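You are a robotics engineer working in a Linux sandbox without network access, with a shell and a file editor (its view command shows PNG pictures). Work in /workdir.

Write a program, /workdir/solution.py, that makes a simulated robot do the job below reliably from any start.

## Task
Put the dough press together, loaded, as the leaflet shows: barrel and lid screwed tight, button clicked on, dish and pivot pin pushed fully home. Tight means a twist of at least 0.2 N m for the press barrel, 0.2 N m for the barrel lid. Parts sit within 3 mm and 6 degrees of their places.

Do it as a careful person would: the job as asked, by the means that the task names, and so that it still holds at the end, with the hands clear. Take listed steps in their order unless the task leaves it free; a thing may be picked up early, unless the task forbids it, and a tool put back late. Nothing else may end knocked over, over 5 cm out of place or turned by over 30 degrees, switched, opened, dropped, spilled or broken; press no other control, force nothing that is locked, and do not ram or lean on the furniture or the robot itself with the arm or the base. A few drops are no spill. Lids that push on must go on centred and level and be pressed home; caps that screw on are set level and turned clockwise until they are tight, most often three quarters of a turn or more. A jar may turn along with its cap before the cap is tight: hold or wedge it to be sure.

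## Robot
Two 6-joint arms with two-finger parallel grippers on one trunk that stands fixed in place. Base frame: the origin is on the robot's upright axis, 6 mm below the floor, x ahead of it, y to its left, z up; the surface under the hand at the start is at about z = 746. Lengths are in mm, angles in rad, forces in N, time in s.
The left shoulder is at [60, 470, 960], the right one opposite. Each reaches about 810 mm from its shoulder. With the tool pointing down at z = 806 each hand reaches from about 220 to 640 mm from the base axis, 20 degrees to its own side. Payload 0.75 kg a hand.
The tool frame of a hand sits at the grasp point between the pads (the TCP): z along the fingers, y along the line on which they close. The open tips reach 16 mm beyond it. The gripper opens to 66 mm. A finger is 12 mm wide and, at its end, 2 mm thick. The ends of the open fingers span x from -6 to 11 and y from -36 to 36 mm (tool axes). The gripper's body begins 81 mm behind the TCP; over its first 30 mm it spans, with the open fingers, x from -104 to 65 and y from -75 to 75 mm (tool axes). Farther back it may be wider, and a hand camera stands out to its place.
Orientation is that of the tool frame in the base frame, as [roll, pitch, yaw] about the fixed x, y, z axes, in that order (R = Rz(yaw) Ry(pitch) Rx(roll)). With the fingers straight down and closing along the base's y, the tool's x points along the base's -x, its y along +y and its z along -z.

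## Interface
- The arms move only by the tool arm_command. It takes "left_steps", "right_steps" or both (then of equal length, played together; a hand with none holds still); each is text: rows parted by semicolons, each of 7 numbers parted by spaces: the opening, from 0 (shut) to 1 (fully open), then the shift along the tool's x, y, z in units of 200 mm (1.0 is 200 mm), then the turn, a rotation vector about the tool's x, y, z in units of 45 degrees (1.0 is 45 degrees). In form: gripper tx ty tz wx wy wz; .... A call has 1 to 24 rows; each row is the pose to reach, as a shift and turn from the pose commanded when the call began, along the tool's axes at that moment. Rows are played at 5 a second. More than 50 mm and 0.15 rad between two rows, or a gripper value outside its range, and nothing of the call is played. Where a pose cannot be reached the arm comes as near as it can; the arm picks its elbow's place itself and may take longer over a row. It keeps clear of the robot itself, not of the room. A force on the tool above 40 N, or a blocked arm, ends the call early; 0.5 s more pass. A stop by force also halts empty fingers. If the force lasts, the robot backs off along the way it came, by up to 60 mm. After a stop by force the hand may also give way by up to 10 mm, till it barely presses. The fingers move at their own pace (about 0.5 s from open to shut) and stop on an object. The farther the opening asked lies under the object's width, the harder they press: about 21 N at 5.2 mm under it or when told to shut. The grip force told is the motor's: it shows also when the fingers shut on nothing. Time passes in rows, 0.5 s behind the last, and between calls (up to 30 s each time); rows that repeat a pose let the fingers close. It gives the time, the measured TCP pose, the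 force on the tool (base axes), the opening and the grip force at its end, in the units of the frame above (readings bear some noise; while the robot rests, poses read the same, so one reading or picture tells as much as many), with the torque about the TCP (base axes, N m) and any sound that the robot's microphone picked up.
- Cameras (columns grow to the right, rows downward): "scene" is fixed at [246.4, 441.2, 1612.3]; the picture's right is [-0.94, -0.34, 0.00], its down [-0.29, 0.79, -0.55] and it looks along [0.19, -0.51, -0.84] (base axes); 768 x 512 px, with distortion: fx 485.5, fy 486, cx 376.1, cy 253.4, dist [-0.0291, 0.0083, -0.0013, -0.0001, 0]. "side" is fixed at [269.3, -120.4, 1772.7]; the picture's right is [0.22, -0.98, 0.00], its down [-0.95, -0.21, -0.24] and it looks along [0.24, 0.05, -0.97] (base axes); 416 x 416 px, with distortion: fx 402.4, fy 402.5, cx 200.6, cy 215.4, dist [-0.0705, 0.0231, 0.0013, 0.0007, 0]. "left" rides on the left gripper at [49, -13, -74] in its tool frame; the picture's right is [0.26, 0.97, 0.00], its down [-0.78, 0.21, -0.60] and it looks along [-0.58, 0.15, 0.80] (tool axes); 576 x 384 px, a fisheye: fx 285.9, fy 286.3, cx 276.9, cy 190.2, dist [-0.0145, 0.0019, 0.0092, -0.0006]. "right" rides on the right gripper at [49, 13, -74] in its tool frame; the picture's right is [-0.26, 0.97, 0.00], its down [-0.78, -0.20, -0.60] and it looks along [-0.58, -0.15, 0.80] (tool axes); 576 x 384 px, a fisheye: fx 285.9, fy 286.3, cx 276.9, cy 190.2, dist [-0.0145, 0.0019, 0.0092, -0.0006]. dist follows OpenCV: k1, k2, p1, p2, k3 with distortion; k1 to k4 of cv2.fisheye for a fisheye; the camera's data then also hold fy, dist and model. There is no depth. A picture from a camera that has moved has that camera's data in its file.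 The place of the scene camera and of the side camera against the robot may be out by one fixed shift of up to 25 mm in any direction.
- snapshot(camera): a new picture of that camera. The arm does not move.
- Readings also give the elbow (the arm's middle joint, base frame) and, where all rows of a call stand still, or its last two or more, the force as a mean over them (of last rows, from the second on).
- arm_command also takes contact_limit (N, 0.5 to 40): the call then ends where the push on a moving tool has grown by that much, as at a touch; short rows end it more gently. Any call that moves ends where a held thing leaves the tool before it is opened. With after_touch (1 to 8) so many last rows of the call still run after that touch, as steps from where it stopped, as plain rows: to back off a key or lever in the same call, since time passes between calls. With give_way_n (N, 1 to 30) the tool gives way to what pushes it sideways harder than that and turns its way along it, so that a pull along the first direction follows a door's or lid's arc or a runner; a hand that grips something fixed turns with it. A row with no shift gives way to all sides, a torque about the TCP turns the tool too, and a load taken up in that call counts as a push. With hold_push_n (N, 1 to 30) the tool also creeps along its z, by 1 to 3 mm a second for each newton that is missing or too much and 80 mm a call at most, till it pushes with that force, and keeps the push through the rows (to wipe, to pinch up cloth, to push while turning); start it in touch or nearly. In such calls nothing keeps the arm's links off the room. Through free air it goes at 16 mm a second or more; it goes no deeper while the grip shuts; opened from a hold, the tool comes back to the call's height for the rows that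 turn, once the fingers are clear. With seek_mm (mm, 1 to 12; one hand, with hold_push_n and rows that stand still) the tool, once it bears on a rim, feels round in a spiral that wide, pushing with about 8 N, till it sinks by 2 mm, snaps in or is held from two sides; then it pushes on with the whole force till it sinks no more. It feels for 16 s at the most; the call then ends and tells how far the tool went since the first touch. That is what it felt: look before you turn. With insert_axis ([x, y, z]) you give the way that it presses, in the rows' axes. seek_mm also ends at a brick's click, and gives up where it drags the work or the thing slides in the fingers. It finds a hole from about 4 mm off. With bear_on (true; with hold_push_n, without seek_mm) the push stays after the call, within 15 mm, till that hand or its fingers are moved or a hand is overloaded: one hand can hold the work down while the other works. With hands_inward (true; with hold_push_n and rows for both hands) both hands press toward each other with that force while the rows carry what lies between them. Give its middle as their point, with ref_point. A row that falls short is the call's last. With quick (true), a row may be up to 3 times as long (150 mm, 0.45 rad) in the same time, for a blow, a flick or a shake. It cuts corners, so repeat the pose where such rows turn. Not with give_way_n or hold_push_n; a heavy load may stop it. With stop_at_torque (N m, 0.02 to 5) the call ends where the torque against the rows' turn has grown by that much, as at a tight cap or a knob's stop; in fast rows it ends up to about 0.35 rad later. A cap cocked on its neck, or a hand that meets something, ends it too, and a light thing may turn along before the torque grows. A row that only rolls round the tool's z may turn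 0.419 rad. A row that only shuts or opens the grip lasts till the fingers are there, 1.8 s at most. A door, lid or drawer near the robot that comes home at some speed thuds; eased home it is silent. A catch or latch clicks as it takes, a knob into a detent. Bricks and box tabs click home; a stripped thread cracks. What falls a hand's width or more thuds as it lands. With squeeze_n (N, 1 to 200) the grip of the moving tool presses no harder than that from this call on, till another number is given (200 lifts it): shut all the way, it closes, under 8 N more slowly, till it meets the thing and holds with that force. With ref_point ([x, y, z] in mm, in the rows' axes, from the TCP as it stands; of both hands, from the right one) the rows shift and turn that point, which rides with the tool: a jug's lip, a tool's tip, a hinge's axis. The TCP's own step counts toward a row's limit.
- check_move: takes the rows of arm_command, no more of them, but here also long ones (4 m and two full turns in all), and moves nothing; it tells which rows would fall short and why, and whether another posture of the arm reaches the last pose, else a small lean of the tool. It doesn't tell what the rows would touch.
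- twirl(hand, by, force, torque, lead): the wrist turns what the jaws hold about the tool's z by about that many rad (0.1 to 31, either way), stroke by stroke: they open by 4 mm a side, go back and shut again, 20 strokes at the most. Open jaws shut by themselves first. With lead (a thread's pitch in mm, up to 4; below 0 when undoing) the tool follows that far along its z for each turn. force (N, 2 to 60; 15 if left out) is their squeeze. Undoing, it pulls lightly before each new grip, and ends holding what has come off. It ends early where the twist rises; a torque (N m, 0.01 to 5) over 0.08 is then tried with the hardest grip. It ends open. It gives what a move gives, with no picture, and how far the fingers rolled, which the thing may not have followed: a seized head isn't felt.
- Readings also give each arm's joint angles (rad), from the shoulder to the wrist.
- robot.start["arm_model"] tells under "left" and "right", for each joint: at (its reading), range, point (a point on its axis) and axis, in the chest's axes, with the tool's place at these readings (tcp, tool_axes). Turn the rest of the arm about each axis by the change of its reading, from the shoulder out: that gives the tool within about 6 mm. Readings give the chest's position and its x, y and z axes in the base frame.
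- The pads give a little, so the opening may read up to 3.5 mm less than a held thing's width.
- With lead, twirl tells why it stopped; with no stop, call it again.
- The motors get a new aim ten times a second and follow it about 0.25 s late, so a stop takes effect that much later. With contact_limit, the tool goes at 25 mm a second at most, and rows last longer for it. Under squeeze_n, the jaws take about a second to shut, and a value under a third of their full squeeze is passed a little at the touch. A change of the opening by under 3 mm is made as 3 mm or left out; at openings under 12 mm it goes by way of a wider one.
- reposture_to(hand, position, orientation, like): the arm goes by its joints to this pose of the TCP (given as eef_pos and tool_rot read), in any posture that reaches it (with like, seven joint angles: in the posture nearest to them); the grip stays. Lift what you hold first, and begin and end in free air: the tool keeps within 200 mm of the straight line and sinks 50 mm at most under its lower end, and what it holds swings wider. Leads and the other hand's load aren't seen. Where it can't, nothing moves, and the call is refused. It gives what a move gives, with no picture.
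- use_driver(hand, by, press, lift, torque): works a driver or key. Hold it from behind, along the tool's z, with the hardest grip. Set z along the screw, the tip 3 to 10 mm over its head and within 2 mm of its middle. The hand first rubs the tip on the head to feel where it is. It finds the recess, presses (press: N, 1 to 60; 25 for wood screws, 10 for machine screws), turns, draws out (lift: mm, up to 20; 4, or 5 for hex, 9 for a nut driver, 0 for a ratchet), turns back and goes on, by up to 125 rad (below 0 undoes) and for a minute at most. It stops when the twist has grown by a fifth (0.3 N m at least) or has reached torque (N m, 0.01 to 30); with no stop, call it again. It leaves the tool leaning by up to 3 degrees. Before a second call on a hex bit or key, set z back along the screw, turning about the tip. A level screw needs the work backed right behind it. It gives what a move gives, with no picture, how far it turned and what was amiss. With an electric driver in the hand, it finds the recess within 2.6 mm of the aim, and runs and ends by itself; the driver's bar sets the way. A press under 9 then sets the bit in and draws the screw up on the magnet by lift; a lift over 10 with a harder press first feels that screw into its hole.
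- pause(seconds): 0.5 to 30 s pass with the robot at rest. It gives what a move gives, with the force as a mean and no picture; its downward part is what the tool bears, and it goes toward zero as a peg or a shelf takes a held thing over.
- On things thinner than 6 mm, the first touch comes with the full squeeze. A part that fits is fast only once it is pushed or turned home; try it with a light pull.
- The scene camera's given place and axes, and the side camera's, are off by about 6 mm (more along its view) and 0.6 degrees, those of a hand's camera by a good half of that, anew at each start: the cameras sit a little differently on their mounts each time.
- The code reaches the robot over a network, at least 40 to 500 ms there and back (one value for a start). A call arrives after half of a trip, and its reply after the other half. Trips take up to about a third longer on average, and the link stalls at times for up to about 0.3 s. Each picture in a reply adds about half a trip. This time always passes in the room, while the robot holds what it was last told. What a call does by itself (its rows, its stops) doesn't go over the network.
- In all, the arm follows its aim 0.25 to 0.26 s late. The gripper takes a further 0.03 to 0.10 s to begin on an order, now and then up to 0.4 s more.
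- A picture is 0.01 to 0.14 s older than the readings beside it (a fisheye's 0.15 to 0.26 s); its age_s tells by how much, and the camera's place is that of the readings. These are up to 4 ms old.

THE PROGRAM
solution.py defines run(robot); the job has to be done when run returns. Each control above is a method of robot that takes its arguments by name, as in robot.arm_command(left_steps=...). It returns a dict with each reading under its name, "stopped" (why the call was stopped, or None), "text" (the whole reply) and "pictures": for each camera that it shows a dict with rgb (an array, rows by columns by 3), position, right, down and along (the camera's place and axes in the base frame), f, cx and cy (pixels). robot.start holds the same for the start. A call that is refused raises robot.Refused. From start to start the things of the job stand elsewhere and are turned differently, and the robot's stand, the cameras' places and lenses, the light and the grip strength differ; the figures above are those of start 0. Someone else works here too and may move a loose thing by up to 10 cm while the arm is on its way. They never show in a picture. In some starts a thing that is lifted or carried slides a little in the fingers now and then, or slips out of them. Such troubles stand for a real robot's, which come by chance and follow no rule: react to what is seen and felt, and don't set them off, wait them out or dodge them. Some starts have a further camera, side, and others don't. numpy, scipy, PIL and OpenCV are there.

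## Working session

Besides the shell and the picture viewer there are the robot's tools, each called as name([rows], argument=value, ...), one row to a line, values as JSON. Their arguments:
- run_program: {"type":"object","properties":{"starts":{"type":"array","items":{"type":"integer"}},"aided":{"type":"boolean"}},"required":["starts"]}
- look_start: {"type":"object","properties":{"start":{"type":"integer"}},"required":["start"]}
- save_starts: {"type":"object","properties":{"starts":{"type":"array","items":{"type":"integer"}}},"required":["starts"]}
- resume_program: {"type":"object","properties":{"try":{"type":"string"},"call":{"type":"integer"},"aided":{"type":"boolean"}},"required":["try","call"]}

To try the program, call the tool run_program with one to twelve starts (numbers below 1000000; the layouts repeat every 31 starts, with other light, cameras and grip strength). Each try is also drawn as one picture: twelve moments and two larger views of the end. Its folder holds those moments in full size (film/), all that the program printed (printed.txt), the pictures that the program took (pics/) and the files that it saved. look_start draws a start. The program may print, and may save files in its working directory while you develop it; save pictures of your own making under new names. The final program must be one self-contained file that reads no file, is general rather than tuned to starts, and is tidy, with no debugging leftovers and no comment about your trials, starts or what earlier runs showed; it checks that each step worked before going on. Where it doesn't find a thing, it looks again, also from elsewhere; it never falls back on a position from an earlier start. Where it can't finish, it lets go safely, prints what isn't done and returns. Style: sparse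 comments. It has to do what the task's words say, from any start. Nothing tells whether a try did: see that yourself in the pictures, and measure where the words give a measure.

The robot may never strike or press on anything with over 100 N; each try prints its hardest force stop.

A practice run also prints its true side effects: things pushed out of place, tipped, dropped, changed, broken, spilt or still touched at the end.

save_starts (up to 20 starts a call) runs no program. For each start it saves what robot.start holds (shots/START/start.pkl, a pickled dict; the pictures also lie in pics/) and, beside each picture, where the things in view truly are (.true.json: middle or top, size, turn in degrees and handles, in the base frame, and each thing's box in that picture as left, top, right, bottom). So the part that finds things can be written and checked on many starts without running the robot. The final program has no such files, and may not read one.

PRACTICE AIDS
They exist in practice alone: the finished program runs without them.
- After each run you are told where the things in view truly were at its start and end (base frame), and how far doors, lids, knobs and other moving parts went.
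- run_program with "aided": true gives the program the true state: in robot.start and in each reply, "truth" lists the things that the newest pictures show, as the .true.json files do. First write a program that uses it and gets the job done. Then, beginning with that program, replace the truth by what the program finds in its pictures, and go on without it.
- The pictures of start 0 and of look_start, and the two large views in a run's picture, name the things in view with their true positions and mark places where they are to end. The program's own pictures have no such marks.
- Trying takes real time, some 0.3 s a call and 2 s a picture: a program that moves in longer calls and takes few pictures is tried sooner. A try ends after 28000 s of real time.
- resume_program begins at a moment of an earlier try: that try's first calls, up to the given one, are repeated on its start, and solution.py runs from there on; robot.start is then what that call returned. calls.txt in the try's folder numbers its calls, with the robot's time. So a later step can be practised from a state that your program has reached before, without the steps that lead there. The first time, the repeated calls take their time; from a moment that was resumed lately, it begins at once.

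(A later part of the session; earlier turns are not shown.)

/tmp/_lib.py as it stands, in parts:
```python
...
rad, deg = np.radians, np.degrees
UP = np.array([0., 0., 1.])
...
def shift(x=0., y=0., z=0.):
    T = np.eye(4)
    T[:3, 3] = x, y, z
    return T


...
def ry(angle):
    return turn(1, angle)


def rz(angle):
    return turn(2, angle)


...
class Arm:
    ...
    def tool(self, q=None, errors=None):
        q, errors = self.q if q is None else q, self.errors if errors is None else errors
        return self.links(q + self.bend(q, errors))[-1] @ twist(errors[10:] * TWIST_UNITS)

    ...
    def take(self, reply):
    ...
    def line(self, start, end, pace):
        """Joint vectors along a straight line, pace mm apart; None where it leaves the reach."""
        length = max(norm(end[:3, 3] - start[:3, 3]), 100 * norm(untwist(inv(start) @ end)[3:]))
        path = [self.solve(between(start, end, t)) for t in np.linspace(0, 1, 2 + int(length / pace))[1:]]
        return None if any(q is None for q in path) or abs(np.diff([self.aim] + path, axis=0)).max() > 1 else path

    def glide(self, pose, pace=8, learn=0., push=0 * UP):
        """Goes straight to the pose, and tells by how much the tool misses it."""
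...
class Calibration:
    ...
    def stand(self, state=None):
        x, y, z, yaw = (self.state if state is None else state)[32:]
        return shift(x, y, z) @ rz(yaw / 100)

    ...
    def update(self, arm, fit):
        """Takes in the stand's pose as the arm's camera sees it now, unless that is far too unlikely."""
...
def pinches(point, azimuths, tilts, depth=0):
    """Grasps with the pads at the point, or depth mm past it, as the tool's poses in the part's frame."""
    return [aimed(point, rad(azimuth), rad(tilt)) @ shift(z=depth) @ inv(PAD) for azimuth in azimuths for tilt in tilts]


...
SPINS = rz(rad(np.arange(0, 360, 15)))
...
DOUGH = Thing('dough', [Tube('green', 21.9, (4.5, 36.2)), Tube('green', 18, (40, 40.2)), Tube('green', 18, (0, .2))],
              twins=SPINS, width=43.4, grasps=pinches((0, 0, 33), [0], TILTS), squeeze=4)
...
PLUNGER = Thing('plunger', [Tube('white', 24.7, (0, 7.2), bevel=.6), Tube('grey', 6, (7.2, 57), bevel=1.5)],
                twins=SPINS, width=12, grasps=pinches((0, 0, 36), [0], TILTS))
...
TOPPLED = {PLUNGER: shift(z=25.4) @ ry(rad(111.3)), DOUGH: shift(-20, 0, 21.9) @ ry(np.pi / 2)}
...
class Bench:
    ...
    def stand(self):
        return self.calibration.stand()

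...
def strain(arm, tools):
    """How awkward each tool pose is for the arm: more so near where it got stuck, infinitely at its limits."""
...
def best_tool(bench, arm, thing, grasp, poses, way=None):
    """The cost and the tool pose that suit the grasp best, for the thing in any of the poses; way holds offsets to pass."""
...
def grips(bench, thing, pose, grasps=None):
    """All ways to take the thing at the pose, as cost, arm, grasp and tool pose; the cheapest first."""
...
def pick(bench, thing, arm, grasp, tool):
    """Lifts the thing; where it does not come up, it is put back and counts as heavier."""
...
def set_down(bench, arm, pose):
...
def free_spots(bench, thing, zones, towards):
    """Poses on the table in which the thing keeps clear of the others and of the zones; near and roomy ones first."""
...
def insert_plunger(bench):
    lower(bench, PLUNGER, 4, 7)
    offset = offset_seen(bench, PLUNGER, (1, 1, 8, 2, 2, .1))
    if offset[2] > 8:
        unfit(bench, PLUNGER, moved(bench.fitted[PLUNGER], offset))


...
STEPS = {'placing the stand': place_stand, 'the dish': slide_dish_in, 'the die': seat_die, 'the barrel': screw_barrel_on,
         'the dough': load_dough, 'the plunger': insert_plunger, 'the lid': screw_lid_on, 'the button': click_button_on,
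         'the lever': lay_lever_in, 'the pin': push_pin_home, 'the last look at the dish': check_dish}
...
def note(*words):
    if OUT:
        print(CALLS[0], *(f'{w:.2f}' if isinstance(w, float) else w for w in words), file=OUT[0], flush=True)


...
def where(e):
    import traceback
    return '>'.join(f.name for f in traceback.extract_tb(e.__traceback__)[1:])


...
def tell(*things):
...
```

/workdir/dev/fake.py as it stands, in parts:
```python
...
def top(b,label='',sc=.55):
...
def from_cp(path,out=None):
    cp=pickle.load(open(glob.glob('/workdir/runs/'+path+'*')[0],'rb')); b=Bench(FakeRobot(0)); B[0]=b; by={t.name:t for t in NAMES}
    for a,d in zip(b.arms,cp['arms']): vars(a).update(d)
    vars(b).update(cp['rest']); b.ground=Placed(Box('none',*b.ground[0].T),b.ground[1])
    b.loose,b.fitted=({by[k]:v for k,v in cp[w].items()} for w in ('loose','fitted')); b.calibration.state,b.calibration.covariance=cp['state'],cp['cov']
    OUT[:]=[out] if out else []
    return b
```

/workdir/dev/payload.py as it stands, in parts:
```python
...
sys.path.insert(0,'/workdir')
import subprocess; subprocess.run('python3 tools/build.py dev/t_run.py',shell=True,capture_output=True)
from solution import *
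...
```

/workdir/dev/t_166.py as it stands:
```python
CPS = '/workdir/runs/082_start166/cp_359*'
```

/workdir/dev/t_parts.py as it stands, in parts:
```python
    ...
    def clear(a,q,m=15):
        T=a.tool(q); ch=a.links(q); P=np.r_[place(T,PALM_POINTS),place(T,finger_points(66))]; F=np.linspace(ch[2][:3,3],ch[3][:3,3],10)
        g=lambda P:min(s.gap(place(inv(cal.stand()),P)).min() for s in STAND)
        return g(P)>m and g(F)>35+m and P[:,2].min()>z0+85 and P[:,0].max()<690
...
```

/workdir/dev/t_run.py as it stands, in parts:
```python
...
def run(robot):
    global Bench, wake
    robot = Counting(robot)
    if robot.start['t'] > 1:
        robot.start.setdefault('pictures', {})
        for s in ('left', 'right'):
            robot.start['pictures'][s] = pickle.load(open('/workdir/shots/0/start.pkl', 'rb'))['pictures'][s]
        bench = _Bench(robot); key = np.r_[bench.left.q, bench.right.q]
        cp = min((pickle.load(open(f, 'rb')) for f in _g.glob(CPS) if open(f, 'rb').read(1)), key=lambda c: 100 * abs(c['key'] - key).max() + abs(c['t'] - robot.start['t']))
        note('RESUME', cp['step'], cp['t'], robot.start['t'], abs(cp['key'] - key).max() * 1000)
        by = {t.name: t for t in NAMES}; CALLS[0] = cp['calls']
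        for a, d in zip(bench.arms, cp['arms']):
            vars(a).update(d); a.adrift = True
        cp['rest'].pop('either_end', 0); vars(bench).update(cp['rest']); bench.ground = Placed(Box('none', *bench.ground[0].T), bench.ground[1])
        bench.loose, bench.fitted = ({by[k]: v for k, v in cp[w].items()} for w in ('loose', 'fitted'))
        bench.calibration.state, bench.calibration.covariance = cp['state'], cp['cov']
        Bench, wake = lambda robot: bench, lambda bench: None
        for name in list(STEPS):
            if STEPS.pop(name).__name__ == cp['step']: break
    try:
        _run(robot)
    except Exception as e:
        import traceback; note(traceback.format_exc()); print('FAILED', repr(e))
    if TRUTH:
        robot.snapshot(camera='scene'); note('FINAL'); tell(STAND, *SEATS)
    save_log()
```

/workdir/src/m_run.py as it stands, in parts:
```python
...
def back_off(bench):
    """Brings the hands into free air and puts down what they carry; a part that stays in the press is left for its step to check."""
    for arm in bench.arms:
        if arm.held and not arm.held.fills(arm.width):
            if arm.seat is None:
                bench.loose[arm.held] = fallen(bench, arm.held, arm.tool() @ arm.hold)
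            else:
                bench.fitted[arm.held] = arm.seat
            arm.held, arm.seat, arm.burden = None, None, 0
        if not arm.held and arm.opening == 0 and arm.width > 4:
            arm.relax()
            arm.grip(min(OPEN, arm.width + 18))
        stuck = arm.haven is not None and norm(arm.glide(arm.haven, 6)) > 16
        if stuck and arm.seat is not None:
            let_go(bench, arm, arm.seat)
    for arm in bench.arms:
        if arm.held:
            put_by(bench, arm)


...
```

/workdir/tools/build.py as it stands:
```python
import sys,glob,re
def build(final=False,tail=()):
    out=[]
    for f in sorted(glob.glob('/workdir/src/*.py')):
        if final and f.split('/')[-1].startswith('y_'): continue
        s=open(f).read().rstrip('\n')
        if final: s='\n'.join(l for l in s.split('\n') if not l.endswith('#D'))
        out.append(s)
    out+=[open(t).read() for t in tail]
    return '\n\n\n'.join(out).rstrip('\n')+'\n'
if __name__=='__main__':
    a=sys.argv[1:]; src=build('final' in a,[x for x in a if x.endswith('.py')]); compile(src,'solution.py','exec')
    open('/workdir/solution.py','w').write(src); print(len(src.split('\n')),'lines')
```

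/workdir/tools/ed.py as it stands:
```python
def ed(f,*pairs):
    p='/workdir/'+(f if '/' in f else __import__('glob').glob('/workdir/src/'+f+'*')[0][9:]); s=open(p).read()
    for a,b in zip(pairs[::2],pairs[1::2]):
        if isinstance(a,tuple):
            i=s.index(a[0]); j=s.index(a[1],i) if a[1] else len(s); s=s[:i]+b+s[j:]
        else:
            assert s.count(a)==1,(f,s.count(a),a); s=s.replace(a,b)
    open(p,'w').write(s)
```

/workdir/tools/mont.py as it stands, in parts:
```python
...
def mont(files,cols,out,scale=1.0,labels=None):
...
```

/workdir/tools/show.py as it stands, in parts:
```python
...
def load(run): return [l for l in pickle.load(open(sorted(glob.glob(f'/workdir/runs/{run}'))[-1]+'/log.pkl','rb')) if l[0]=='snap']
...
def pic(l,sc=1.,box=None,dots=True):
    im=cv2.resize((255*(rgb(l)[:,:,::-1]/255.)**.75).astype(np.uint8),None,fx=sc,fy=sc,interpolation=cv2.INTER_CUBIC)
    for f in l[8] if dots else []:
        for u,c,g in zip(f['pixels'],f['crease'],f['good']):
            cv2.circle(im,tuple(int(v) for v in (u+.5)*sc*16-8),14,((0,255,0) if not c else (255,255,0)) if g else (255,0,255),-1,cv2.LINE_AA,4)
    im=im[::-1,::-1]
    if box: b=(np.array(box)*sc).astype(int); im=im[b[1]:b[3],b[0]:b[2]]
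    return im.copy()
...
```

```bash
cd /workdir; cut -c1-220 runs/083_start166/out.txt | head -30
```

```text
0 RESUME load_dough 691.80 713.50 1732.43
359 ===== the plunger
359 FETCH plunger left tilt -12.00 cost 0.34 seat 0.14 0.08
360 TROUBLE Refused('it found no way there; nothing moved') insert_plunger>lower>fetch>pick>take_hold>travel>park>travel>recover>restart>call>call>_answer
361 glide left [380.   440.   967.22] miss [  26.97 -414.73    6.02] [ -1.28  -1.76 -52.41] F [-3.8  3.9 -0.6] [ 0.    0.08 -0.01] w 65.80 
361 TROUBLE Trouble('a pose is beyond the right arm') back_off>glide
362 glide left [380.   440.   967.22] miss [  26.97 -414.73    6.02] [ -1.28  -1.76 -52.41] F [-2.6  3.9 -0.6] [0.05 0.09 0.03] w 65.80 
362 TROUBLE Trouble('a pose is beyond the right arm') back_off>glide
363 glide left [380.   440.   967.22] miss [  26.97 -414.73    6.02] [ -1.28  -1.76 -52.41] F [-2.4  3.8 -0.2] [0.06 0.06 0.  ] w 65.80 
363 TROUBLE Trouble('a pose is beyond the right arm') back_off>glide
364 glide left [380.   440.   967.22] miss [  26.97 -414.73    6.02] [ -1.28  -1.76 -52.41] F [-3.1  4.6 -0.5] [0.03 0.11 0.04] w 65.80 
364 TROUBLE Trouble('a pose is beyond the right arm') back_off>glide
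365 glide left [380.   440.   967.22] miss [  26.97 -414.73    6.02] [ -1.28  -1.76 -52.41] F [-2.3  3.6 -0.4] [ 0.03  0.04 -0.01] w 65.80 
365 TROUBLE Trouble('a pose is beyond the right arm') back_off>glide
366 glide left [380.   440.   967.22] miss [  26.97 -414.73    6.02] [ -1.28  -1.76 -52.41] F [-3.3  3.6 -0.3] [0.06 0.12 0.01] w 65.80 
368 travel left [380.   440.   967.08] q [-0.1  -0.17  2.09  0.03  1.07 -0.04] vias 0 miss [-0.81  0.09  0.54] w 65.80 
370 travel right [ 380.   -440.    967.08] q [ 0.13 -0.17  2.1  -0.08  1.02  0.1 ] vias 0 miss [ 1.26 -0.22  2.48] w 66.00 
371 FINAL
371 TRUE stand [392.6  -6.2 736. ] -69.00 tilt 0
371 TRUE dish [ -1.  -21.7  24. ] yaw 0 tilt 0 [15. 32.]
371 TRUE die [-0.4 -0.5 73. ] yaw -119 tilt 0 [65. 80.]
371 TRUE barrel [ -0.    0.4 101. ] yaw 137 tilt 0 [ 63. 139.]
371 TRUE dough [  0.9   0.1 100. ] yaw -61 tilt 0 [ 80. 120.]
371 TRUE plunger [ 40.4 125.2  16. ] yaw 173 tilt 112 [-26.  58.]
371 TRUE lid [403.6  72.6  10. ] yaw -11 tilt 0 [ 1. 20.]
371 TRUE button [ 216.7 -213.4    9. ] yaw -86 tilt 0 [ 0. 17.]
371 TRUE lever [240.1 132.1  12. ] yaw -27 tilt 2 [-6. 29.]
371 TRUE pin [268.4 -70.5  14. ] yaw -54 tilt 90 [ 3. 26.]
```

```bash
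cd /workdir; python3 - <<'E'
import sys; sys.path.insert(0,'tools')
from ed import ed
ed('dev/t_run.py', "vars(a).update(d); a.adrift = True\n", """vars(a).update(d); a.adrift = True
            if abs(cp['key'] - key).max() > .05:
                a.take(robot.start); a.order = a.aim = a.q; a.haven = None; a.free = True
""")
ed('m_', "stuck = arm.haven is not None and norm(arm.glide(arm.haven, 6)) > 16",
 "stuck = arm.haven is not None and arm.line(arm.tool(), arm.haven, 6) and norm(arm.glide(arm.haven, 6)) > 16")
E
python3 tools/build.py dev/t_run.py dev/t_166.py
```

```text
2495 lines
```

resume_program(try="082_start166", call=369, aided=true)

```text
start 166: the program ran to its end; ended at 1081 s after 181 calls; force stops 0; side effects: none; picture: runs/084_start166/film.png
truly, at the start (base frame, mm): dough press stand middle [460.0, -56.0, 839.0], turned -92.0 degrees; catch dish middle [303.0, 89.0, 745.0], turned 145.0 degrees; noodle die middle [313.0, -71.0, 744.0], turned 74.0 degrees; dough roll middle [455.0, 232.0, 761.0], turned -100.0 degrees; plunger middle [453.0, 95.0, 765.0], turned -19.0 degrees; press lever middle [602.0, -183.0, 748.0], turned -96.0 degrees; pivot pin middle [423.0, -282.0, 750.0], turned -123.0 degrees; press barrel middle [576.0, 101.0, 765.0], turned 127.0 degrees; barrel lid middle [605.0, -357.0, 746.0], turned -80.0 degrees; thrust button middle [271.0, -285.0, 745.0], turned -155.0 degrees; dough saucer middle [455.0, 232.0, 743.0], turned -100.0 degrees; pin cradle middle [420.0, -282.0, 744.0], turned -122.0 degrees
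truly, at the end (base frame, mm): dough press stand middle [396.0, -29.0, 839.0], turned -69.0 degrees; catch dish middle [372.0, -13.0, 760.0], turned -69.0 degrees; dough roll middle [393.0, -7.0, 836.0], turned -130.0 degrees; plunger middle [524.0, 1.0, 752.0], turned 104.0 degrees; press lever middle [602.0, -183.0, 748.0], turned -96.0 degrees; pivot pin middle [423.0, -282.0, 750.0], turned -123.0 degrees; press barrel middle [393.0, -6.0, 837.0], turned 68.0 degrees; barrel lid middle [605.0, -357.0, 746.0], turned -80.0 degrees; thrust button middle [271.0, -285.0, 745.0], turned -155.0 degrees; folded teal t-shirt middle [446.0, 491.0, 766.0]; folded grey t-shirt middle [441.0, 484.0, 746.0]; pin cradle middle [420.0, -282.0, 744.0], turned -122.0 degrees; pink tray middle [388.0, -603.0, 751.0], turned -88.0 degrees; blue tiffin tin middle [582.0, -500.0, 757.0], turned 2.0 degrees; dough saucer middle [455.0, 232.0, 743.0], turned -100.0 degrees; tiffin lid middle [588.0, -660.0, 750.0], turned -88.0 degrees
Gave up because no place to move the plunger to. Not done: the plunger, the lid, the button, the lever, the pin, the last look at the dish.
```

```bash
cd /workdir; grep "TROUBLE\|LOCATE plunger\|ASIDE" runs/084_start166/out.txt | cut -c1-170; cat > dev/x.py <<'E'
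import warnings; warnings.simplefilter('ignore')
import sys; sys.path.insert(0,'/workdir/dev')
from fake import *
b=from_cp('082_start166/cp_359'); t=PLUNGER
p=shift(523,-.5,b.table)@rz(rad(37))@shift(-26.5)@TOPPLED[t]; b.loose[t]=p
for z in (42,48):
  for tilt in range(50,150,10):
    G=pinches(UP*z,[0],[tilt])+pinches(UP*z,[180],[-tilt])
    print(z,tilt,[(round(c,1),a.side) for c,a,g,tool in grips(b,t,p,G)],[round(float(strain(a,p@SPINS@g).min()),1) for a in b.arms for g in G])
cv2.imwrite('/workdir/v/m.png',top(b,'',.8))
E
python3 dev/x.py
```

```text
362 TROUBLE Trouble('the plunger is not where it was') insert_plunger>lower>fetch>pick>take_hold
396 LOCATE plunger [501.14 -16.05] merit 0.55 score 0.84 others [0.27 0.23]
396 TROUBLE Blocked('no place to move the plunger to') insert_plunger>lower>fetch>stand_up>find_spot>find_spot
432 LOCATE plunger [501.54 -17.56] merit 0.52 score 0.81 others []
432 TROUBLE Blocked('no place to move the plunger to') insert_plunger>lower>fetch>stand_up>find_spot>find_spot
468 LOCATE plunger [503.1  -17.24] merit 0.60 score 0.89 others []
468 TROUBLE Blocked('no place to move the plunger to') insert_plunger>lower>fetch>stand_up>find_spot>find_spot
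502 LOCATE plunger [502.87 -16.42] merit 0.51 score 0.77 others []
502 TROUBLE Blocked('no place to move the plunger to') insert_plunger>lower>fetch>stand_up>find_spot>find_spot
536 LOCATE plunger [502.24 -16.9 ] merit 0.54 score 0.84 others []
536 TROUBLE Blocked('no place to move the plunger to') insert_plunger>lower>fetch>stand_up>find_spot>find_spot
42 50 [] [inf, inf, inf, inf]
42 60 [] [inf, inf, inf, inf]
42 70 [] [inf, inf, inf, inf]
42 80 [] [4.6, 5.3, inf, inf]
42 90 [] [2.6, 2.4, inf, inf]
42 100 [] [2.1, 2.1, inf, inf]
42 110 [] [2.0, 2.1, inf, inf]
42 120 [] [2.1, 2.1, inf, inf]
42 130 [] [2.2, 2.3, inf, inf]
42 140 [] [4.5, 4.3, 0.4, 1.6]
48 50 [] [inf, inf, inf, inf]
48 60 [] [inf, inf, inf, inf]
48 70 [] [inf, inf, inf, inf]
48 80 [] [4.7, 5.3, inf, inf]
48 90 [] [2.8, 2.6, inf, inf]
48 100 [] [2.1, 2.1, inf, inf]
48 110 [] [2.1, 2.1, inf, inf]
48 120 [] [2.1, 2.1, inf, inf]
48 130 [] [2.3, 2.4, inf, inf]
48 140 [] [4.5, 4.3, 0.7, inf]
```

View /workdir/v/m.png

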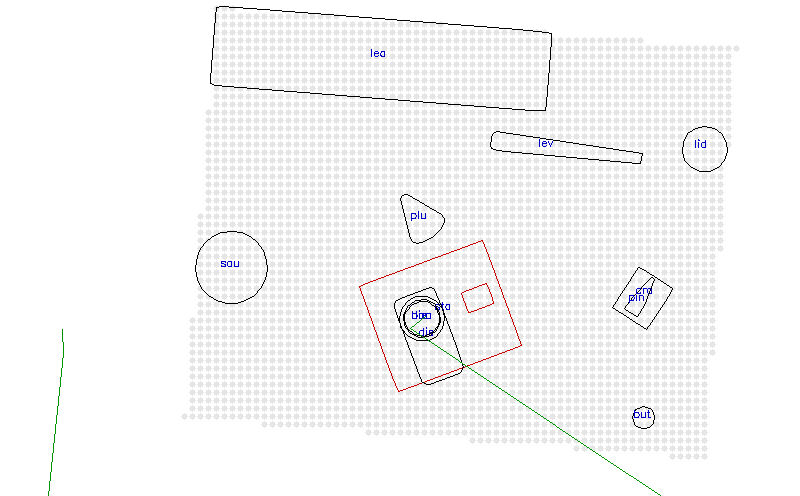

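```bash
cd /workdir; python3 - <<'E'
import sys; sys.path.insert(0,'tools')
from ed import ed
ed('k_', "pinches(point, [0], tilts) + pinches(point, [180], np.negative(tilts[:-1])))", "pinches(point, [0], tilts, -2) + pinches(point, [180], np.negative(tilts[:-1]), -2))",
"UP * (42 if", "UP * (38 if")
E
cat > dev/x.py <<'E'
import warnings; warnings.simplefilter('ignore')
import sys; sys.path.insert(0,'/workdir/dev')
from fake import *
import io
for dx,dy,h in ((0,0,37),(2,1,34),(-2,-1,39)):
  o=io.StringIO(); b=from_cp('082_start166/cp_359',o); t=PLUNGER
  p=shift(502+dx,-17+dy,b.table)@rz(rad(h))@TOPPLED[t]; b.loose[t]=p
  for tilt in (80,95,110,120):
    G=pinches(UP*38,[0],[tilt],-2)+pinches(UP*38,[180],[-tilt],-2)
    print(tilt,[(round(float(c),1),a.side) for c,a,g,tool in grips(b,t,p,G)],end=' ')
  try: insert_plunger(b); print('ok')
  except Trouble as e: print(e,where(e))
E
python3 dev/x.py; python3 dev/toppled.py $(seq 100 2 160) | grep -v " ok [0-9]s"
```

```text
80 [] 95 [(2.2, 'left')] 110 [(2.0, 'left')] 120 [] ok
80 [] 95 [(2.4, 'left'), (3.3, 'left')] 110 [(2.1, 'left')] 120 [(2.8, 'left')] ok
80 [(3.4, 'left')] 95 [(2.1, 'left')] 110 [(2.1, 'left')] 120 [] ok
0 of 31 failed
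```

```bash
cd /workdir; python3 tools/build.py dev/t_run.py dev/t_166.py
```

```text
2495 lines
```

resume_program(try="082_start166", call=369, aided=true)

```text
start 166: the program ran to its end; ended at 1260 s after 309 calls; force stops 0; side effects: none; picture: runs/085_start166/film.png
truly, at the start (base frame, mm): dough press stand middle [460.0, -56.0, 839.0], turned -92.0 degrees; catch dish middle [303.0, 89.0, 745.0], turned 145.0 degrees; noodle die middle [313.0, -71.0, 744.0], turned 74.0 degrees; dough roll middle [455.0, 232.0, 761.0], turned -100.0 degrees; plunger middle [453.0, 95.0, 765.0], turned -19.0 degrees; press lever middle [602.0, -183.0, 748.0], turned -96.0 degrees; pivot pin middle [423.0, -282.0, 750.0], turned -123.0 degrees; press barrel middle [576.0, 101.0, 765.0], turned 127.0 degrees; barrel lid middle [605.0, -357.0, 746.0], turned -80.0 degrees; thrust button middle [271.0, -285.0, 745.0], turned -155.0 degrees; dough saucer middle [455.0, 232.0, 743.0], turned -100.0 degrees; pin cradle middle [420.0, -282.0, 744.0], turned -122.0 degrees
truly, at the end (base frame, mm): dough press stand middle [395.0, -28.0, 839.0], turned -69.0 degrees; catch dish middle [371.0, -13.0, 760.0], turned -69.0 degrees; dough roll middle [392.0, -5.0, 835.0], turned -130.0 degrees; plunger middle [392.0, -5.0, 883.0], turned 171.0 degrees; press lever middle [387.0, 9.0, 928.0], turned -69.0 degrees; pivot pin middle [413.0, -74.0, 930.0], turned -68.0 degrees; press barrel middle [392.0, -6.0, 837.0], turned 67.0 degrees; barrel lid middle [392.0, -6.0, 878.0], turned -100.0 degrees; thrust button middle [392.0, -5.0, 912.0], turned 141.0 degrees; folded teal t-shirt middle [446.0, 491.0, 766.0]; folded grey t-shirt middle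 [441.0, 484.0, 746.0]; pin cradle middle [420.0, -281.0, 744.0], turned -122.0 degrees; pink tray middle [388.0, -603.0, 751.0], turned -88.0 degrees; blue tiffin tin middle [582.0, -500.0, 757.0], turned 2.0 degrees; dough saucer middle [455.0, 232.0, 743.0], turned -100.0 degrees; tiffin lid middle [588.0, -660.0, 750.0], turned -88.0 degrees
```

```bash
cd /workdir; awk '/LOCATE plunger/{f=1} /===== the lid/{f=0} f' runs/085_start166/out.txt | grep "TROUBLE\|LOCATE plunger\|ASIDE\|grip \|held\|fit \['plunger\|FETCH" | cut -c1-150 | head -30
cat > dev/t_topple.py <<'E'
def topple(bench, thing, angle):
    r = np.random.default_rng(int(abs(bench.stand[0, 3] * 100)))
    old = bench.loose[thing]
    rest = shift(22) @ ry(rad(angle)) @ shift(-22 if thing is DOUGH else -24.7)
    for _, arm, grasp, tool in grips(bench, thing, old, [thing.grasps[5]]):
        for spot in free_spots(bench, thing, [], old[:2, 3] + r.normal(size=2) * 70)[:30]:
            for spin in r.permutation(SPINS):
                if best_tool(bench, arm, thing, grasp, [spot @ spin @ rest])[0] < 4:
                    pick(bench, thing, arm, grasp, tool)
                    set_down(bench, arm, spot @ spin @ rest)
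                    bench.loose[thing] = old
                    note('TOPPLED', thing.name); tell(thing)
                    return
    note('TOPPLED not', thing.name)


def topple_both(bench):
    topple(bench, DOUGH, 88)
    topple(bench, PLUNGER, 86)


_items = list(STEPS.items())
STEPS.clear()
STEPS.update(_items[:4] + [('topple', topple_both)] + _items[4:6])
E
python3 tools/build.py dev/t_run.py dev/t_topple.py
```

```text
396 LOCATE plunger [501.64 -16.06] merit 0.53 score 0.80 others [0.28 0.25]
398   fit ['plunger'] score 0.73 n 115 moved [ 0.51 -1.15 -0.74] [-0.23  0.33  2.16]
402 grip left 0 10.60 32.00 
404   held plunger score 0.87 0.64 n 123 moved [1.57 0.43 2.54] [-0.04  3.15 -0.28]
409 grip left 30 29.60 0.10 
410 ASIDE plunger left -> [340.   105.   737.27] cost 2.25
412   fit ['plunger'] score 0.70 n 105 moved [1.05 1.51 1.82] [-0.15 -0.   -0.37]
416 grip left 0 10.60 33.30 
418   held plunger score 0.65 0.40 n 120 moved [-0.07 -0.01 -0.01] [ 0.    0.01 -0.02]
423 grip left 30 29.60 0.10 
424 FETCH plunger left tilt -12.00 cost 0.36 seat 0.14 0.08
426   fit ['plunger'] score 0.89 n 107 moved [9.66 2.72 1.05] [-0.08 -0.15 -0.  ]
428   fit ['plunger'] score 0.91 n 111 moved [ 0.12 -0.08  0.16] [-0.18 -0.09  0.  ]
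432 grip left 0 10.60 33.10 
434   held plunger score 0.80 0.58 n 96 moved [0.31 0.14 0.22] [ 0.22  0.38 -0.29]
437   held plunger score 0.87 0.58 n 109 moved [0.03 0.01 0.  ] [ 0.    0.01 -0.  ]
439   held plunger score 0.85 0.58 n 104 moved [ 0.02  0.01 -0.  ] [ 0.    0.01 -0.  ]
448 grip left 30 29.60 0.00 
452   fit ['plunger'] score 0.80 n 49 moved [ 0.09 -0.02  2.66] [-0.13 -0.36  0.  ]
2518 lines
```

run_program(starts=[167,170,172,173], aided=true)

```text
start 167: the program ran to its end; ended at 1149 s after 610 calls; force stops 0; side effects: none; picture: runs/086_start167/film.png
truly, at the start (base frame, mm): dough press stand middle [387.0, 135.0, 837.0], turned -178.0 degrees; catch dish middle [261.0, 389.0, 743.0], turned -77.0 degrees; noodle die middle [262.0, 137.0, 742.0], turned -176.0 degrees; dough roll middle [449.0, 292.0, 759.0], turned -70.0 degrees; plunger middle [236.0, 20.0, 763.0], turned 158.0 degrees; press lever middle [513.0, -140.0, 746.0], turned -88.0 degrees; pivot pin middle [394.0, -117.0, 748.0], turned -112.0 degrees; press barrel middle [306.0, 280.0, 763.0], turned -174.0 degrees; barrel lid middle [418.0, -13.0, 744.0], turned 161.0 degrees; thrust button middle [205.0, -91.0, 743.0], turned 168.0 degrees; pin cradle middle [391.0, -118.0, 742.0], turned -111.0 degrees; dough saucer middle [449.0, 292.0, 741.0], turned -70.0 degrees; leaflet middle [675.0, 181.0, 867.0], turned -102.0 degrees; folded teal t-shirt middle [374.0, 583.0, 764.0]; folded grey t-shirt middle [369.0, 576.0, 744.0]; blue tiffin tin middle [514.0, -408.0, 755.0], turned 2.0 degrees
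truly, at the end (base frame, mm): dough press stand middle [363.0, 14.0, 837.0], turned -93.0 degrees; catch dish middle [347.0, 38.0, 758.0], turned 87.0 degrees; noodle die middle [369.0, 37.0, 807.0], turned -93.0 degrees; dough roll middle [369.0, 35.0, 834.0], turned 174.0 degrees; plunger middle [369.0, 36.0, 887.0], turned 122.0 degrees; press lever middle [513.0, -140.0, 746.0], turned -88.0 degrees; pivot pin middle [394.0, -117.0, 748.0], turned -112.0 degrees; press barrel middle [369.0, 37.0, 835.0], turned 34.0 degrees; barrel lid middle [490.0, 9.0, 744.0], turned -123.0 degrees; thrust button middle [205.0, -91.0, 743.0], turned 168.0 degrees; pink tray middle [320.0, -511.0, 749.0], turned -88.0 degrees; folded teal t-shirt middle [374.0, 583.0, 764.0]; blue tiffin tin middle [514.0, -408.0, 755.0], turned 2.0 degrees; folded grey t-shirt middle [369.0, 576.0, 744.0]; dough saucer middle [449.0, 292.0, 741.0], turned -70.0 degrees; tiffin lid middle [520.0, -568.0, 748.0], turned -88.0 degrees

start 170: the program ran to its end; ended at 1281 s after 662 calls; force stops 0; side effects: none; picture: runs/086_start170/film.png
truly, at the start (base frame, mm): dough press stand middle [544.0, 120.0, 845.0], turned -8.0 degrees; catch dish middle [336.0, 244.0, 750.0], turned -160.0 degrees; noodle die middle [570.0, 264.0, 749.0], turned 106.0 degrees; dough roll middle [472.0, 273.0, 767.0], turned -87.0 degrees; plunger middle [237.0, 67.0, 770.0], turned -16.0 degrees; press lever middle [609.0, -124.0, 753.0], turned -79.0 degrees; pivot pin middle [488.0, -262.0, 756.0], turned -117.0 degrees; press barrel middle [493.0, -48.0, 770.0], turned 129.0 degrees; barrel lid middle [377.0, 30.0, 751.0], turned -82.0 degrees; thrust button middle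 [360.0, 132.0, 750.0], turned 79.0 degrees; dough saucer middle [472.0, 273.0, 748.0], turned -87.0 degrees; pin cradle middle [485.0, -262.0, 750.0], turned -116.0 degrees
truly, at the end (base frame, mm): dough press stand middle [397.0, 29.0, 845.0], turned -26.0 degrees; catch dish middle [369.0, 25.0, 765.0], turned -26.0 degrees; noodle die middle [379.0, 44.0, 814.0], turned -116.0 degrees; dough roll middle [380.0, 45.0, 841.0], turned -41.0 degrees; plunger middle [379.0, 44.0, 892.0], turned 75.0 degrees; press lever middle [609.0, -124.0, 753.0], turned -79.0 degrees; pivot pin middle [488.0, -262.0, 756.0], turned -117.0 degrees; press barrel middle [379.0, 44.0, 842.0], turned -116.0 degrees; barrel lid middle [398.0, -142.0, 751.0], turned -97.0 degrees; thrust button middle [334.0, -90.0, 750.0], turned 70.0 degrees; folded teal t-shirt middle [436.0, 501.0, 771.0]; folded grey t-shirt middle [431.0, 494.0, 751.0]; pink tray middle [379.0, -593.0, 757.0], turned -88.0 degrees; blue tiffin tin middle [573.0, -490.0, 763.0], turned 2.0 degrees; dough saucer middle [473.0, 273.0, 748.0], turned -87.0 degrees; pin cradle middle [485.0, -262.0, 750.0], turned -116.0 degrees

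start 172: the program ran to its end; ended at 1035 s after 482 calls; force stops 0; side effects: none; picture: runs/086_start172/film.png
truly, at the start (base frame, mm): dough press stand middle [591.0, 106.0, 850.0], turned -132.0 degrees; catch dish middle [312.0, 370.0, 756.0], turned -176.0 degrees; noodle die middle [289.0, -6.0, 755.0], turned 157.0 degrees; dough roll middle [457.0, 304.0, 772.0], turned -97.0 degrees; plunger middle [311.0, 154.0, 776.0], turned -76.0 degrees; press lever middle [607.0, -207.0, 759.0], turned -107.0 degrees; pivot pin middle [342.0, -185.0, 761.0], turned -117.0 degrees; press barrel middle [519.0, -72.0, 776.0], turned -2.0 degrees; barrel lid middle [400.0, -49.0, 757.0], turned -160.0 degrees; thrust button middle [423.0, -217.0, 756.0], turned -61.0 degrees; pin cradle middle [339.0, -185.0, 755.0], turned -116.0 degrees; dough saucer middle [457.0, 304.0, 754.0], turned -97.0 degrees
truly, at the end (base frame, mm): dough press stand middle [378.0, 33.0, 850.0], turned -103.0 degrees; catch dish middle [367.0, 59.0, 771.0], turned 77.0 degrees; noodle die middle [388.0, 54.0, 820.0], turned -133.0 degrees; dough roll middle [388.0, 55.0, 847.0], turned -119.0 degrees; plunger middle [388.0, 54.0, 898.0], turned -63.0 degrees; press lever middle [607.0, -207.0, 759.0], turned -107.0 degrees; pivot pin middle [342.0, -185.0, 761.0], turned -117.0 degrees; press barrel middle [388.0, 54.0, 848.0], turned 50.0 degrees; barrel lid middle [413.0, -120.0, 757.0], turned -159.0 degrees; thrust button middle [423.0, -217.0, 756.0], turned -61.0 degrees; pink tray middle [337.0, -544.0, 762.0], turned -95.0 degrees; folded teal t-shirt middle [532.0, 534.0, 777.0]; dough saucer middle [457.0, 304.0, 754.0], turned -97.0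 degrees; blue tiffin tin middle [543.0, -467.0, 768.0], turned -5.0 degrees; folded grey t-shirt middle [526.0, 528.0, 757.0]; tiffin lid middle [529.0, -626.0, 761.0], turned -95.0 degrees

start 173: the program ran to its end; ended at 1308 s after 555 calls; force stops 0; side effects: none; picture: runs/086_start173/film.png
truly, at the start (base frame, mm): dough press stand middle [454.0, 86.0, 836.0], turned -28.0 degrees; catch dish middle [341.0, 364.0, 741.0], turned -172.0 degrees; noodle die middle [292.0, 135.0, 740.0], turned 178.0 degrees; dough roll middle [489.0, 282.0, 758.0], turned -122.0 degrees; plunger middle [342.0, -188.0, 761.0], turned -137.0 degrees; press lever middle [653.0, -119.0, 744.0], turned -89.0 degrees; pivot pin middle [395.0, -94.0, 747.0], turned -92.0 degrees; press barrel middle [648.0, 46.0, 762.0], turned -118.0 degrees; barrel lid middle [527.0, -91.0, 742.0], turned -110.0 degrees; thrust button middle [427.0, -205.0, 741.0], turned 161.0 degrees; pin cradle middle [392.0, -95.0, 741.0], turned -90.0 degrees; dough saucer middle [489.0, 282.0, 739.0], turned -122.0 degrees; pink tray middle [413.0, -522.0, 748.0], turned -89.0 degrees
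truly, at the end (base frame, mm): dough press stand middle [433.0, 102.0, 836.0], turned -22.0 degrees; catch dish middle [407.0, 95.0, 756.0], turned 158.0 degrees; noodle die middle [415.0, 115.0, 805.0], turned 98.0 degrees; dough roll middle [415.0, 113.0, 832.0], turned 14.0 degrees; plunger middle [414.0, 116.0, 883.0], turned -146.0 degrees; press lever middle [653.0, -119.0, 744.0], turned -89.0 degrees; pivot pin middle [395.0, -94.0, 747.0], turned -92.0 degrees; press barrel middle [414.0, 115.0, 833.0], turned -133.0 degrees; barrel lid middle [509.0, -208.0, 742.0], turned -126.0 degrees; thrust button middle [427.0, -205.0, 741.0], turned 161.0 degrees; pink tray middle [413.0, -522.0, 748.0], turned -89.0 degrees; folded teal t-shirt middle [493.0, 570.0, 762.0]; folded grey t-shirt middle [487.0, 564.0, 743.0]; dough saucer middle [489.0, 281.0, 739.0], turned -122.0 degrees; blue tiffin tin middle [609.0, -423.0, 754.0], turned 1.0 degrees; tiffin lid middle [612.0, -583.0, 747.0], turned -89.0 degrees
```

```bash
cd /workdir; for s in 167 170 172 173; do echo "== $s"; awk '/===== topple/{f=1} f' runs/086_start$s/out.txt | grep -A1 "TOPPLED\|SEEN" | grep -v "^--\|TOPPLED [dp]" | cut -c1-75;  awk '/===== topple/{f=1} f' runs/086_start$s/out.txt | grep "TROUBLE\|LOCATE plunger\|LOCATE dough\|ASIDE" | cut -c1-95; done
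```

```text
== 167
376 TRUE dough [-391.8    9.3   23. ] yaw -88 tilt 90 [-6. 51.]
392 TRUE plunger [-98.7 -99.5  16. ] yaw -80 tilt 111 [-26.  57.]
506 SEEN dough [1.69 0.4  0.11] [-0.    0.03 -0.  ] 1.00
506 TRUE dough [  1.2  -0.1 100. ] yaw -93 tilt 180 [ 80. 120.]
607 SEEN plunger [ 0.45 -0.04  4.99] [-0.11  0.81  0.  ] 0.80
607 TRUE plunger [  0.2  -0.2 153. ] yaw -145 tilt 1 [124. 182.]
396 TROUBLE Trouble('the dough is not where it was') load_dough>lower>fetch>pick>take_hold
430 LOCATE dough [390.98 451.41] merit 0.59 score 0.93 others [0.59 0.59]
430 LOCATE plunger [262.1  166.34] merit 0.49 score 0.74 others [0.4  0.36]
430 ASIDE dough left -> [ 280.   -120.    734.47] cost 1.26
437 TROUBLE Stopped('the left arm stopped: stopped in row 6 (left hand): the held thing left th
477 LOCATE dough [392.95 423.2 ] merit 0.58 score 0.90 others [0.31 0.18]
477 LOCATE plunger [262.01 166.28] merit 0.56 score 0.86 others []
522 ASIDE plunger left -> [340.   165.   734.45] cost 1.30
545 TROUBLE Stopped('the left arm stopped: stopped in row 6 (left hand): the held thing left th
582 LOCATE plunger [389.65 130.77] merit 0.56 score 0.80 others []
== 170
421 TRUE dough [-91.9 186.2  22. ] yaw 57 tilt 90 [-9. 53.]
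437 TRUE plunger [-119.7   46.9   15. ] yaw 134 tilt 111 [-27.  56.]
520 SEEN dough [ 0.11  1.4  -0.15] [-0.02  0.    0.  ] 1.00
520 TRUE dough [ 0.2  1.9 99. ] yaw -15 tilt 0 [ 79. 119.]
659 SEEN plunger [0.06 0.01 2.4 ] [ 0.55 -0.68  0.  ] 0.80
659 TRUE plunger [ -0.3   0.6 150. ] yaw 101 tilt 1 [121. 179.]
440 TROUBLE Trouble('the dough is not where it was') load_dough>lower>fetch>pick>take_hold
476 LOCATE dough [378.08 264.95] merit 0.51 score 0.79 others [0.5 0.5]
476 LOCATE plunger [282.78 118.49] merit 0.52 score 0.74 others [0.24 0.23]
478 ASIDE dough left -> [250.    45.   739.93] cost 0.82
521 ASIDE button left -> [265.    45.   739.62] cost 0.19
523 TROUBLE Trouble('the button is not where it was') insert_plunger>lower>fetch>stand_up>set_a
559 LOCATE plunger [283.12 118.37] merit 0.57 score 0.85 others []
559 ASIDE button left -> [265.    60.   739.76] cost 0.16
561 TROUBLE Trouble('the button is not where it was') insert_plunger>lower>fetch>stand_up>set_a
593 LOCATE plunger [283.07 117.52] merit 0.53 score 0.80 others []
599 ASIDE button left -> [340.   -90.   739.77] cost 0.82
613 ASIDE plunger left -> [265.   -60.   739.77] cost 1.38
== 172
338 TRUE dough [-270.6  113.1   23. ] yaw -92 tilt 90 [-6. 51.]
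355 TRUE plunger [-181.7  -85.    16. ] yaw -63 tilt 112 [-26.  58.]
435 SEEN dough [-0.96 -0.65 -0.27] [ 0.01 -0.01  0.  ] 1.00
435 TRUE dough [ -1.2  -0.2 100. ] yaw -16 tilt 180 [ 80. 120.]
479 SEEN plunger [0.41 0.16 2.97] [0.29 0.24 0.  ] 0.87
479 TRUE plunger [ -0.2   0.  151. ] yaw 40 tilt 0 [123. 180.]
358 TROUBLE Trouble('the dough is not where it was') load_dough>lower>fetch>pick>take_hold
393 LOCATE dough [564.38 313.56] merit 0.56 score 0.90 others [0.55 0.55]
393 LOCATE plunger [345.45 226.06] merit 0.53 score 0.80 others [0.24 0.24]
393 ASIDE dough left -> [280.   -90.   747.76] cost 0.95
436 ASIDE plunger left -> [265.   -90.   747.73] cost 1.95
== 173
415 TRUE dough [ 89.9 164.6  22. ] yaw -158 tilt 90 [-4. 48.]
430 TRUE plunger [  37.  -273.1   15. ] yaw 4 tilt 111 [-27.  57.]
510 SEEN dough [ 0.63 -1.78  0.36] [ 0.03  0.01 -0.  ] 1.00
510 TRUE dough [ 1.7 -1.5 99. ] yaw 36 tilt 180 [ 79. 119.]
552 SEEN plunger [-0.38 -0.15  2.45] [-0.31 -0.36 -0.  ] 0.83
552 TRUE plunger [ -0.4   0.9 150. ] yaw -124 tilt 1 [121. 179.]
434 TROUBLE Trouble('the dough is not where it was') load_dough>lower>fetch>pick>take_hold
470 LOCATE dough [558.77 254.43] merit 0.57 score 0.89 others [0.56 0.56]
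470 LOCATE plunger [ 330.61 -174.44] merit 0.61 score 0.90 others [0.26 0.23]
470 ASIDE dough left -> [325.    -0.   732.41] cost 1.27
511 ASIDE plunger right -> [325.    0.  732.7] cost 1.24
```

```bash
cd /workdir; grep -E "^(52[1-3]|559|56[01]|59[3-9]|60[01]) " runs/086_start170/out.txt | grep -i "button\|travel" | cut -c1-150 | tail -24; head -12 tools/show.py
```

```text
593   fit ['button'] score 0.93 n 20 moved [-0.2  -0.19 -0.24] [ 0.01 -0.02 -0.  ]
593   fit ['button'] score 0.54 n 25 moved [-1.28  1.23  0.05] [-0.01 -0.    0.  ]
593   fit ['button'] score 0.61 n 31 moved [ 0.98 -0.5   0.46] [ 0.03 -0.02 -0.  ]
593   fit ['button'] score 0.98 n 21 moved [-0.28  0.53  0.45] [ 0.   -0.02 -0.  ]
593   fit ['button'] score 0.31 n 17 moved [ 2.54  3.19 -0.18] [-0.    0.01  0.  ]
593   fit ['button'] score 0.51 n 24 moved [-1.41 -1.94  1.16] [ 0.01 -0.02  0.  ]
593   fit ['button'] score 0.65 n 30 moved [ 0.28 -1.01  1.88] [ 0.01 -0.02  0.  ]
593   fit ['button'] score 0.45 n 20 moved [-9.4  -4.23 -0.61] [ 0.01 -0.01  0.  ]
593   fit ['button'] score 0.53 n 25 moved [-0.52  1.08  0.73] [-0.01 -0.01  0.  ]
593   fit ['button'] score 0.38 n 17 moved [-0.58 -0.51 -0.68] [ 0.01 -0.01 -0.  ]
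593   fit ['button'] score 0.38 n 19 moved [ 1.75  3.96 -0.27] [-0.01  0.01  0.  ]
593   fit ['button'] score 0.08 n 6 moved [0.25 0.06 0.11] [-0.  0. -0.]
593   fit ['button'] score 0.14 n 8 moved [ 0.47 -0.98  0.42] [0.01 0.01 0.  ]
593 LOCATE button [281.22 178.73] merit 0.36 score 0.66 others [0.31 0.24]
594 travel left [260.77 200.03 840.81] q [-0.92  0.16  2.18  0.02  0.79 -0.05] vias 0 miss [ 0.93 -0.84  0.01] w 66.00 
595   fit ['button'] score 0.58 n 27 moved [1.03 1.37 0.28] [-0.02 -0.02  0.  ]
596 travel left [274.17 207.4  840.81] q [-0.85  0.17  2.17 -0.05  0.81  0.59] vias 0 miss [ 0.48 -0.65  0.41] w 66.00 
597   fit ['button'] score 0.54 n 25 moved [0.65 0.9  0.69] [-0.01 -0.06  0.  ]
597 LOCATE button [281.13 178.46] merit 0.36 score 0.65 others [0.31 0.24]
598 travel left [260.7  199.77 842.97] q [-0.93  0.15  2.18  0.02  0.8  -0.05] vias 0 miss [-0.03  0.11 -0.74] w 66.00 
599   fit ['button'] score 0.74 n 34 moved [0.12 1.99 0.46] [-0.   -0.01  0.  ]
599 ASIDE button left -> [340.   -90.   739.77] cost 0.82
600 travel left [281.46 181.2  808.98] q [-0.73  0.29  2.2  -0.64  0.65  1.6 ] vias 0 miss [ 0.45  0.09 -0.2 ] w 66.00 
601   fit ['button'] score 0.55 n 39 moved [ 1.01  0.25 -0.81] [-0.1  -0.04  0.  ]
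"""show.py RUN call[,call..] [crop x0 y0 x1 y1 | auto] : snapshots with their fits -> v/m.png"""
import sys,pickle,glob,cv2,numpy as np,os
sys.path.insert(0,'/workdir/tools'); from mont import mont
def load(run): return [l for l in pickle.load(open(sorted(glob.glob(f'/workdir/runs/{run}'))[-1]+'/log.pkl','rb')) if l[0]=='snap']
def rgb(l): return cv2.imdecode(np.frombuffer(l[3]['rgb'],np.uint8),1)
def pic(l,sc=1.,box=None,dots=True):
    im=cv2.resize((255*(rgb(l)[:,:,::-1]/255.)**.75).astype(np.uint8),None,fx=sc,fy=sc,interpolation=cv2.INTER_CUBIC)
    for f in l[8] if dots else []:
        for u,c,g in zip(f['pixels'],f['crease'],f['good']):
            cv2.circle(im,tuple(int(v) for v in (u+.5)*sc*16-8),14,((0,255,0) if not c else (255,255,0)) if g else (255,0,255),-1,cv2.LINE_AA,4)
    im=im[::-1,::-1]
    if box: b=(np.array(box)*sc).astype(int); im=im[b[1]:b[3],b[0]:b[2]]
```

```bash
cd /workdir; cat > dev/x.py <<'E'
import sys; sys.path.insert(0,'/workdir/tools')
from show import *
S={l[2]:l for l in load('086_start170')}; I=[]
for n in (523,561,595,597,599,601):
    l=S[n]; u=np.array([576,384])-l[8][0]['pixels'].mean(0); print(n,round(l[8][0]['score'],2),len(l[8][0]['pixels']),l[9]['thrust button']['centre'],l[9]['thrust button']['tilt'])
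    I.append(pic(l,2.5,(u[0]-55,u[1]-55,u[0]+55,u[1]+55)))
mont(I,3,'/workdir/v/m.png')
E
python3 dev/x.py
```

```text
523 0.41 62 [272.0, 182.0, 750.0] 0
561 0.46 62 [272.0, 182.0, 750.0] 0
595 0.58 49 [272.0, 182.0, 750.0] 0
597 0.54 48 [272.0, 182.0, 750.0] 0
599 0.74 48 [272.0, 182.0, 750.0] 0
601 0.55 67 [272.0, 182.0, 750.0] 0
```

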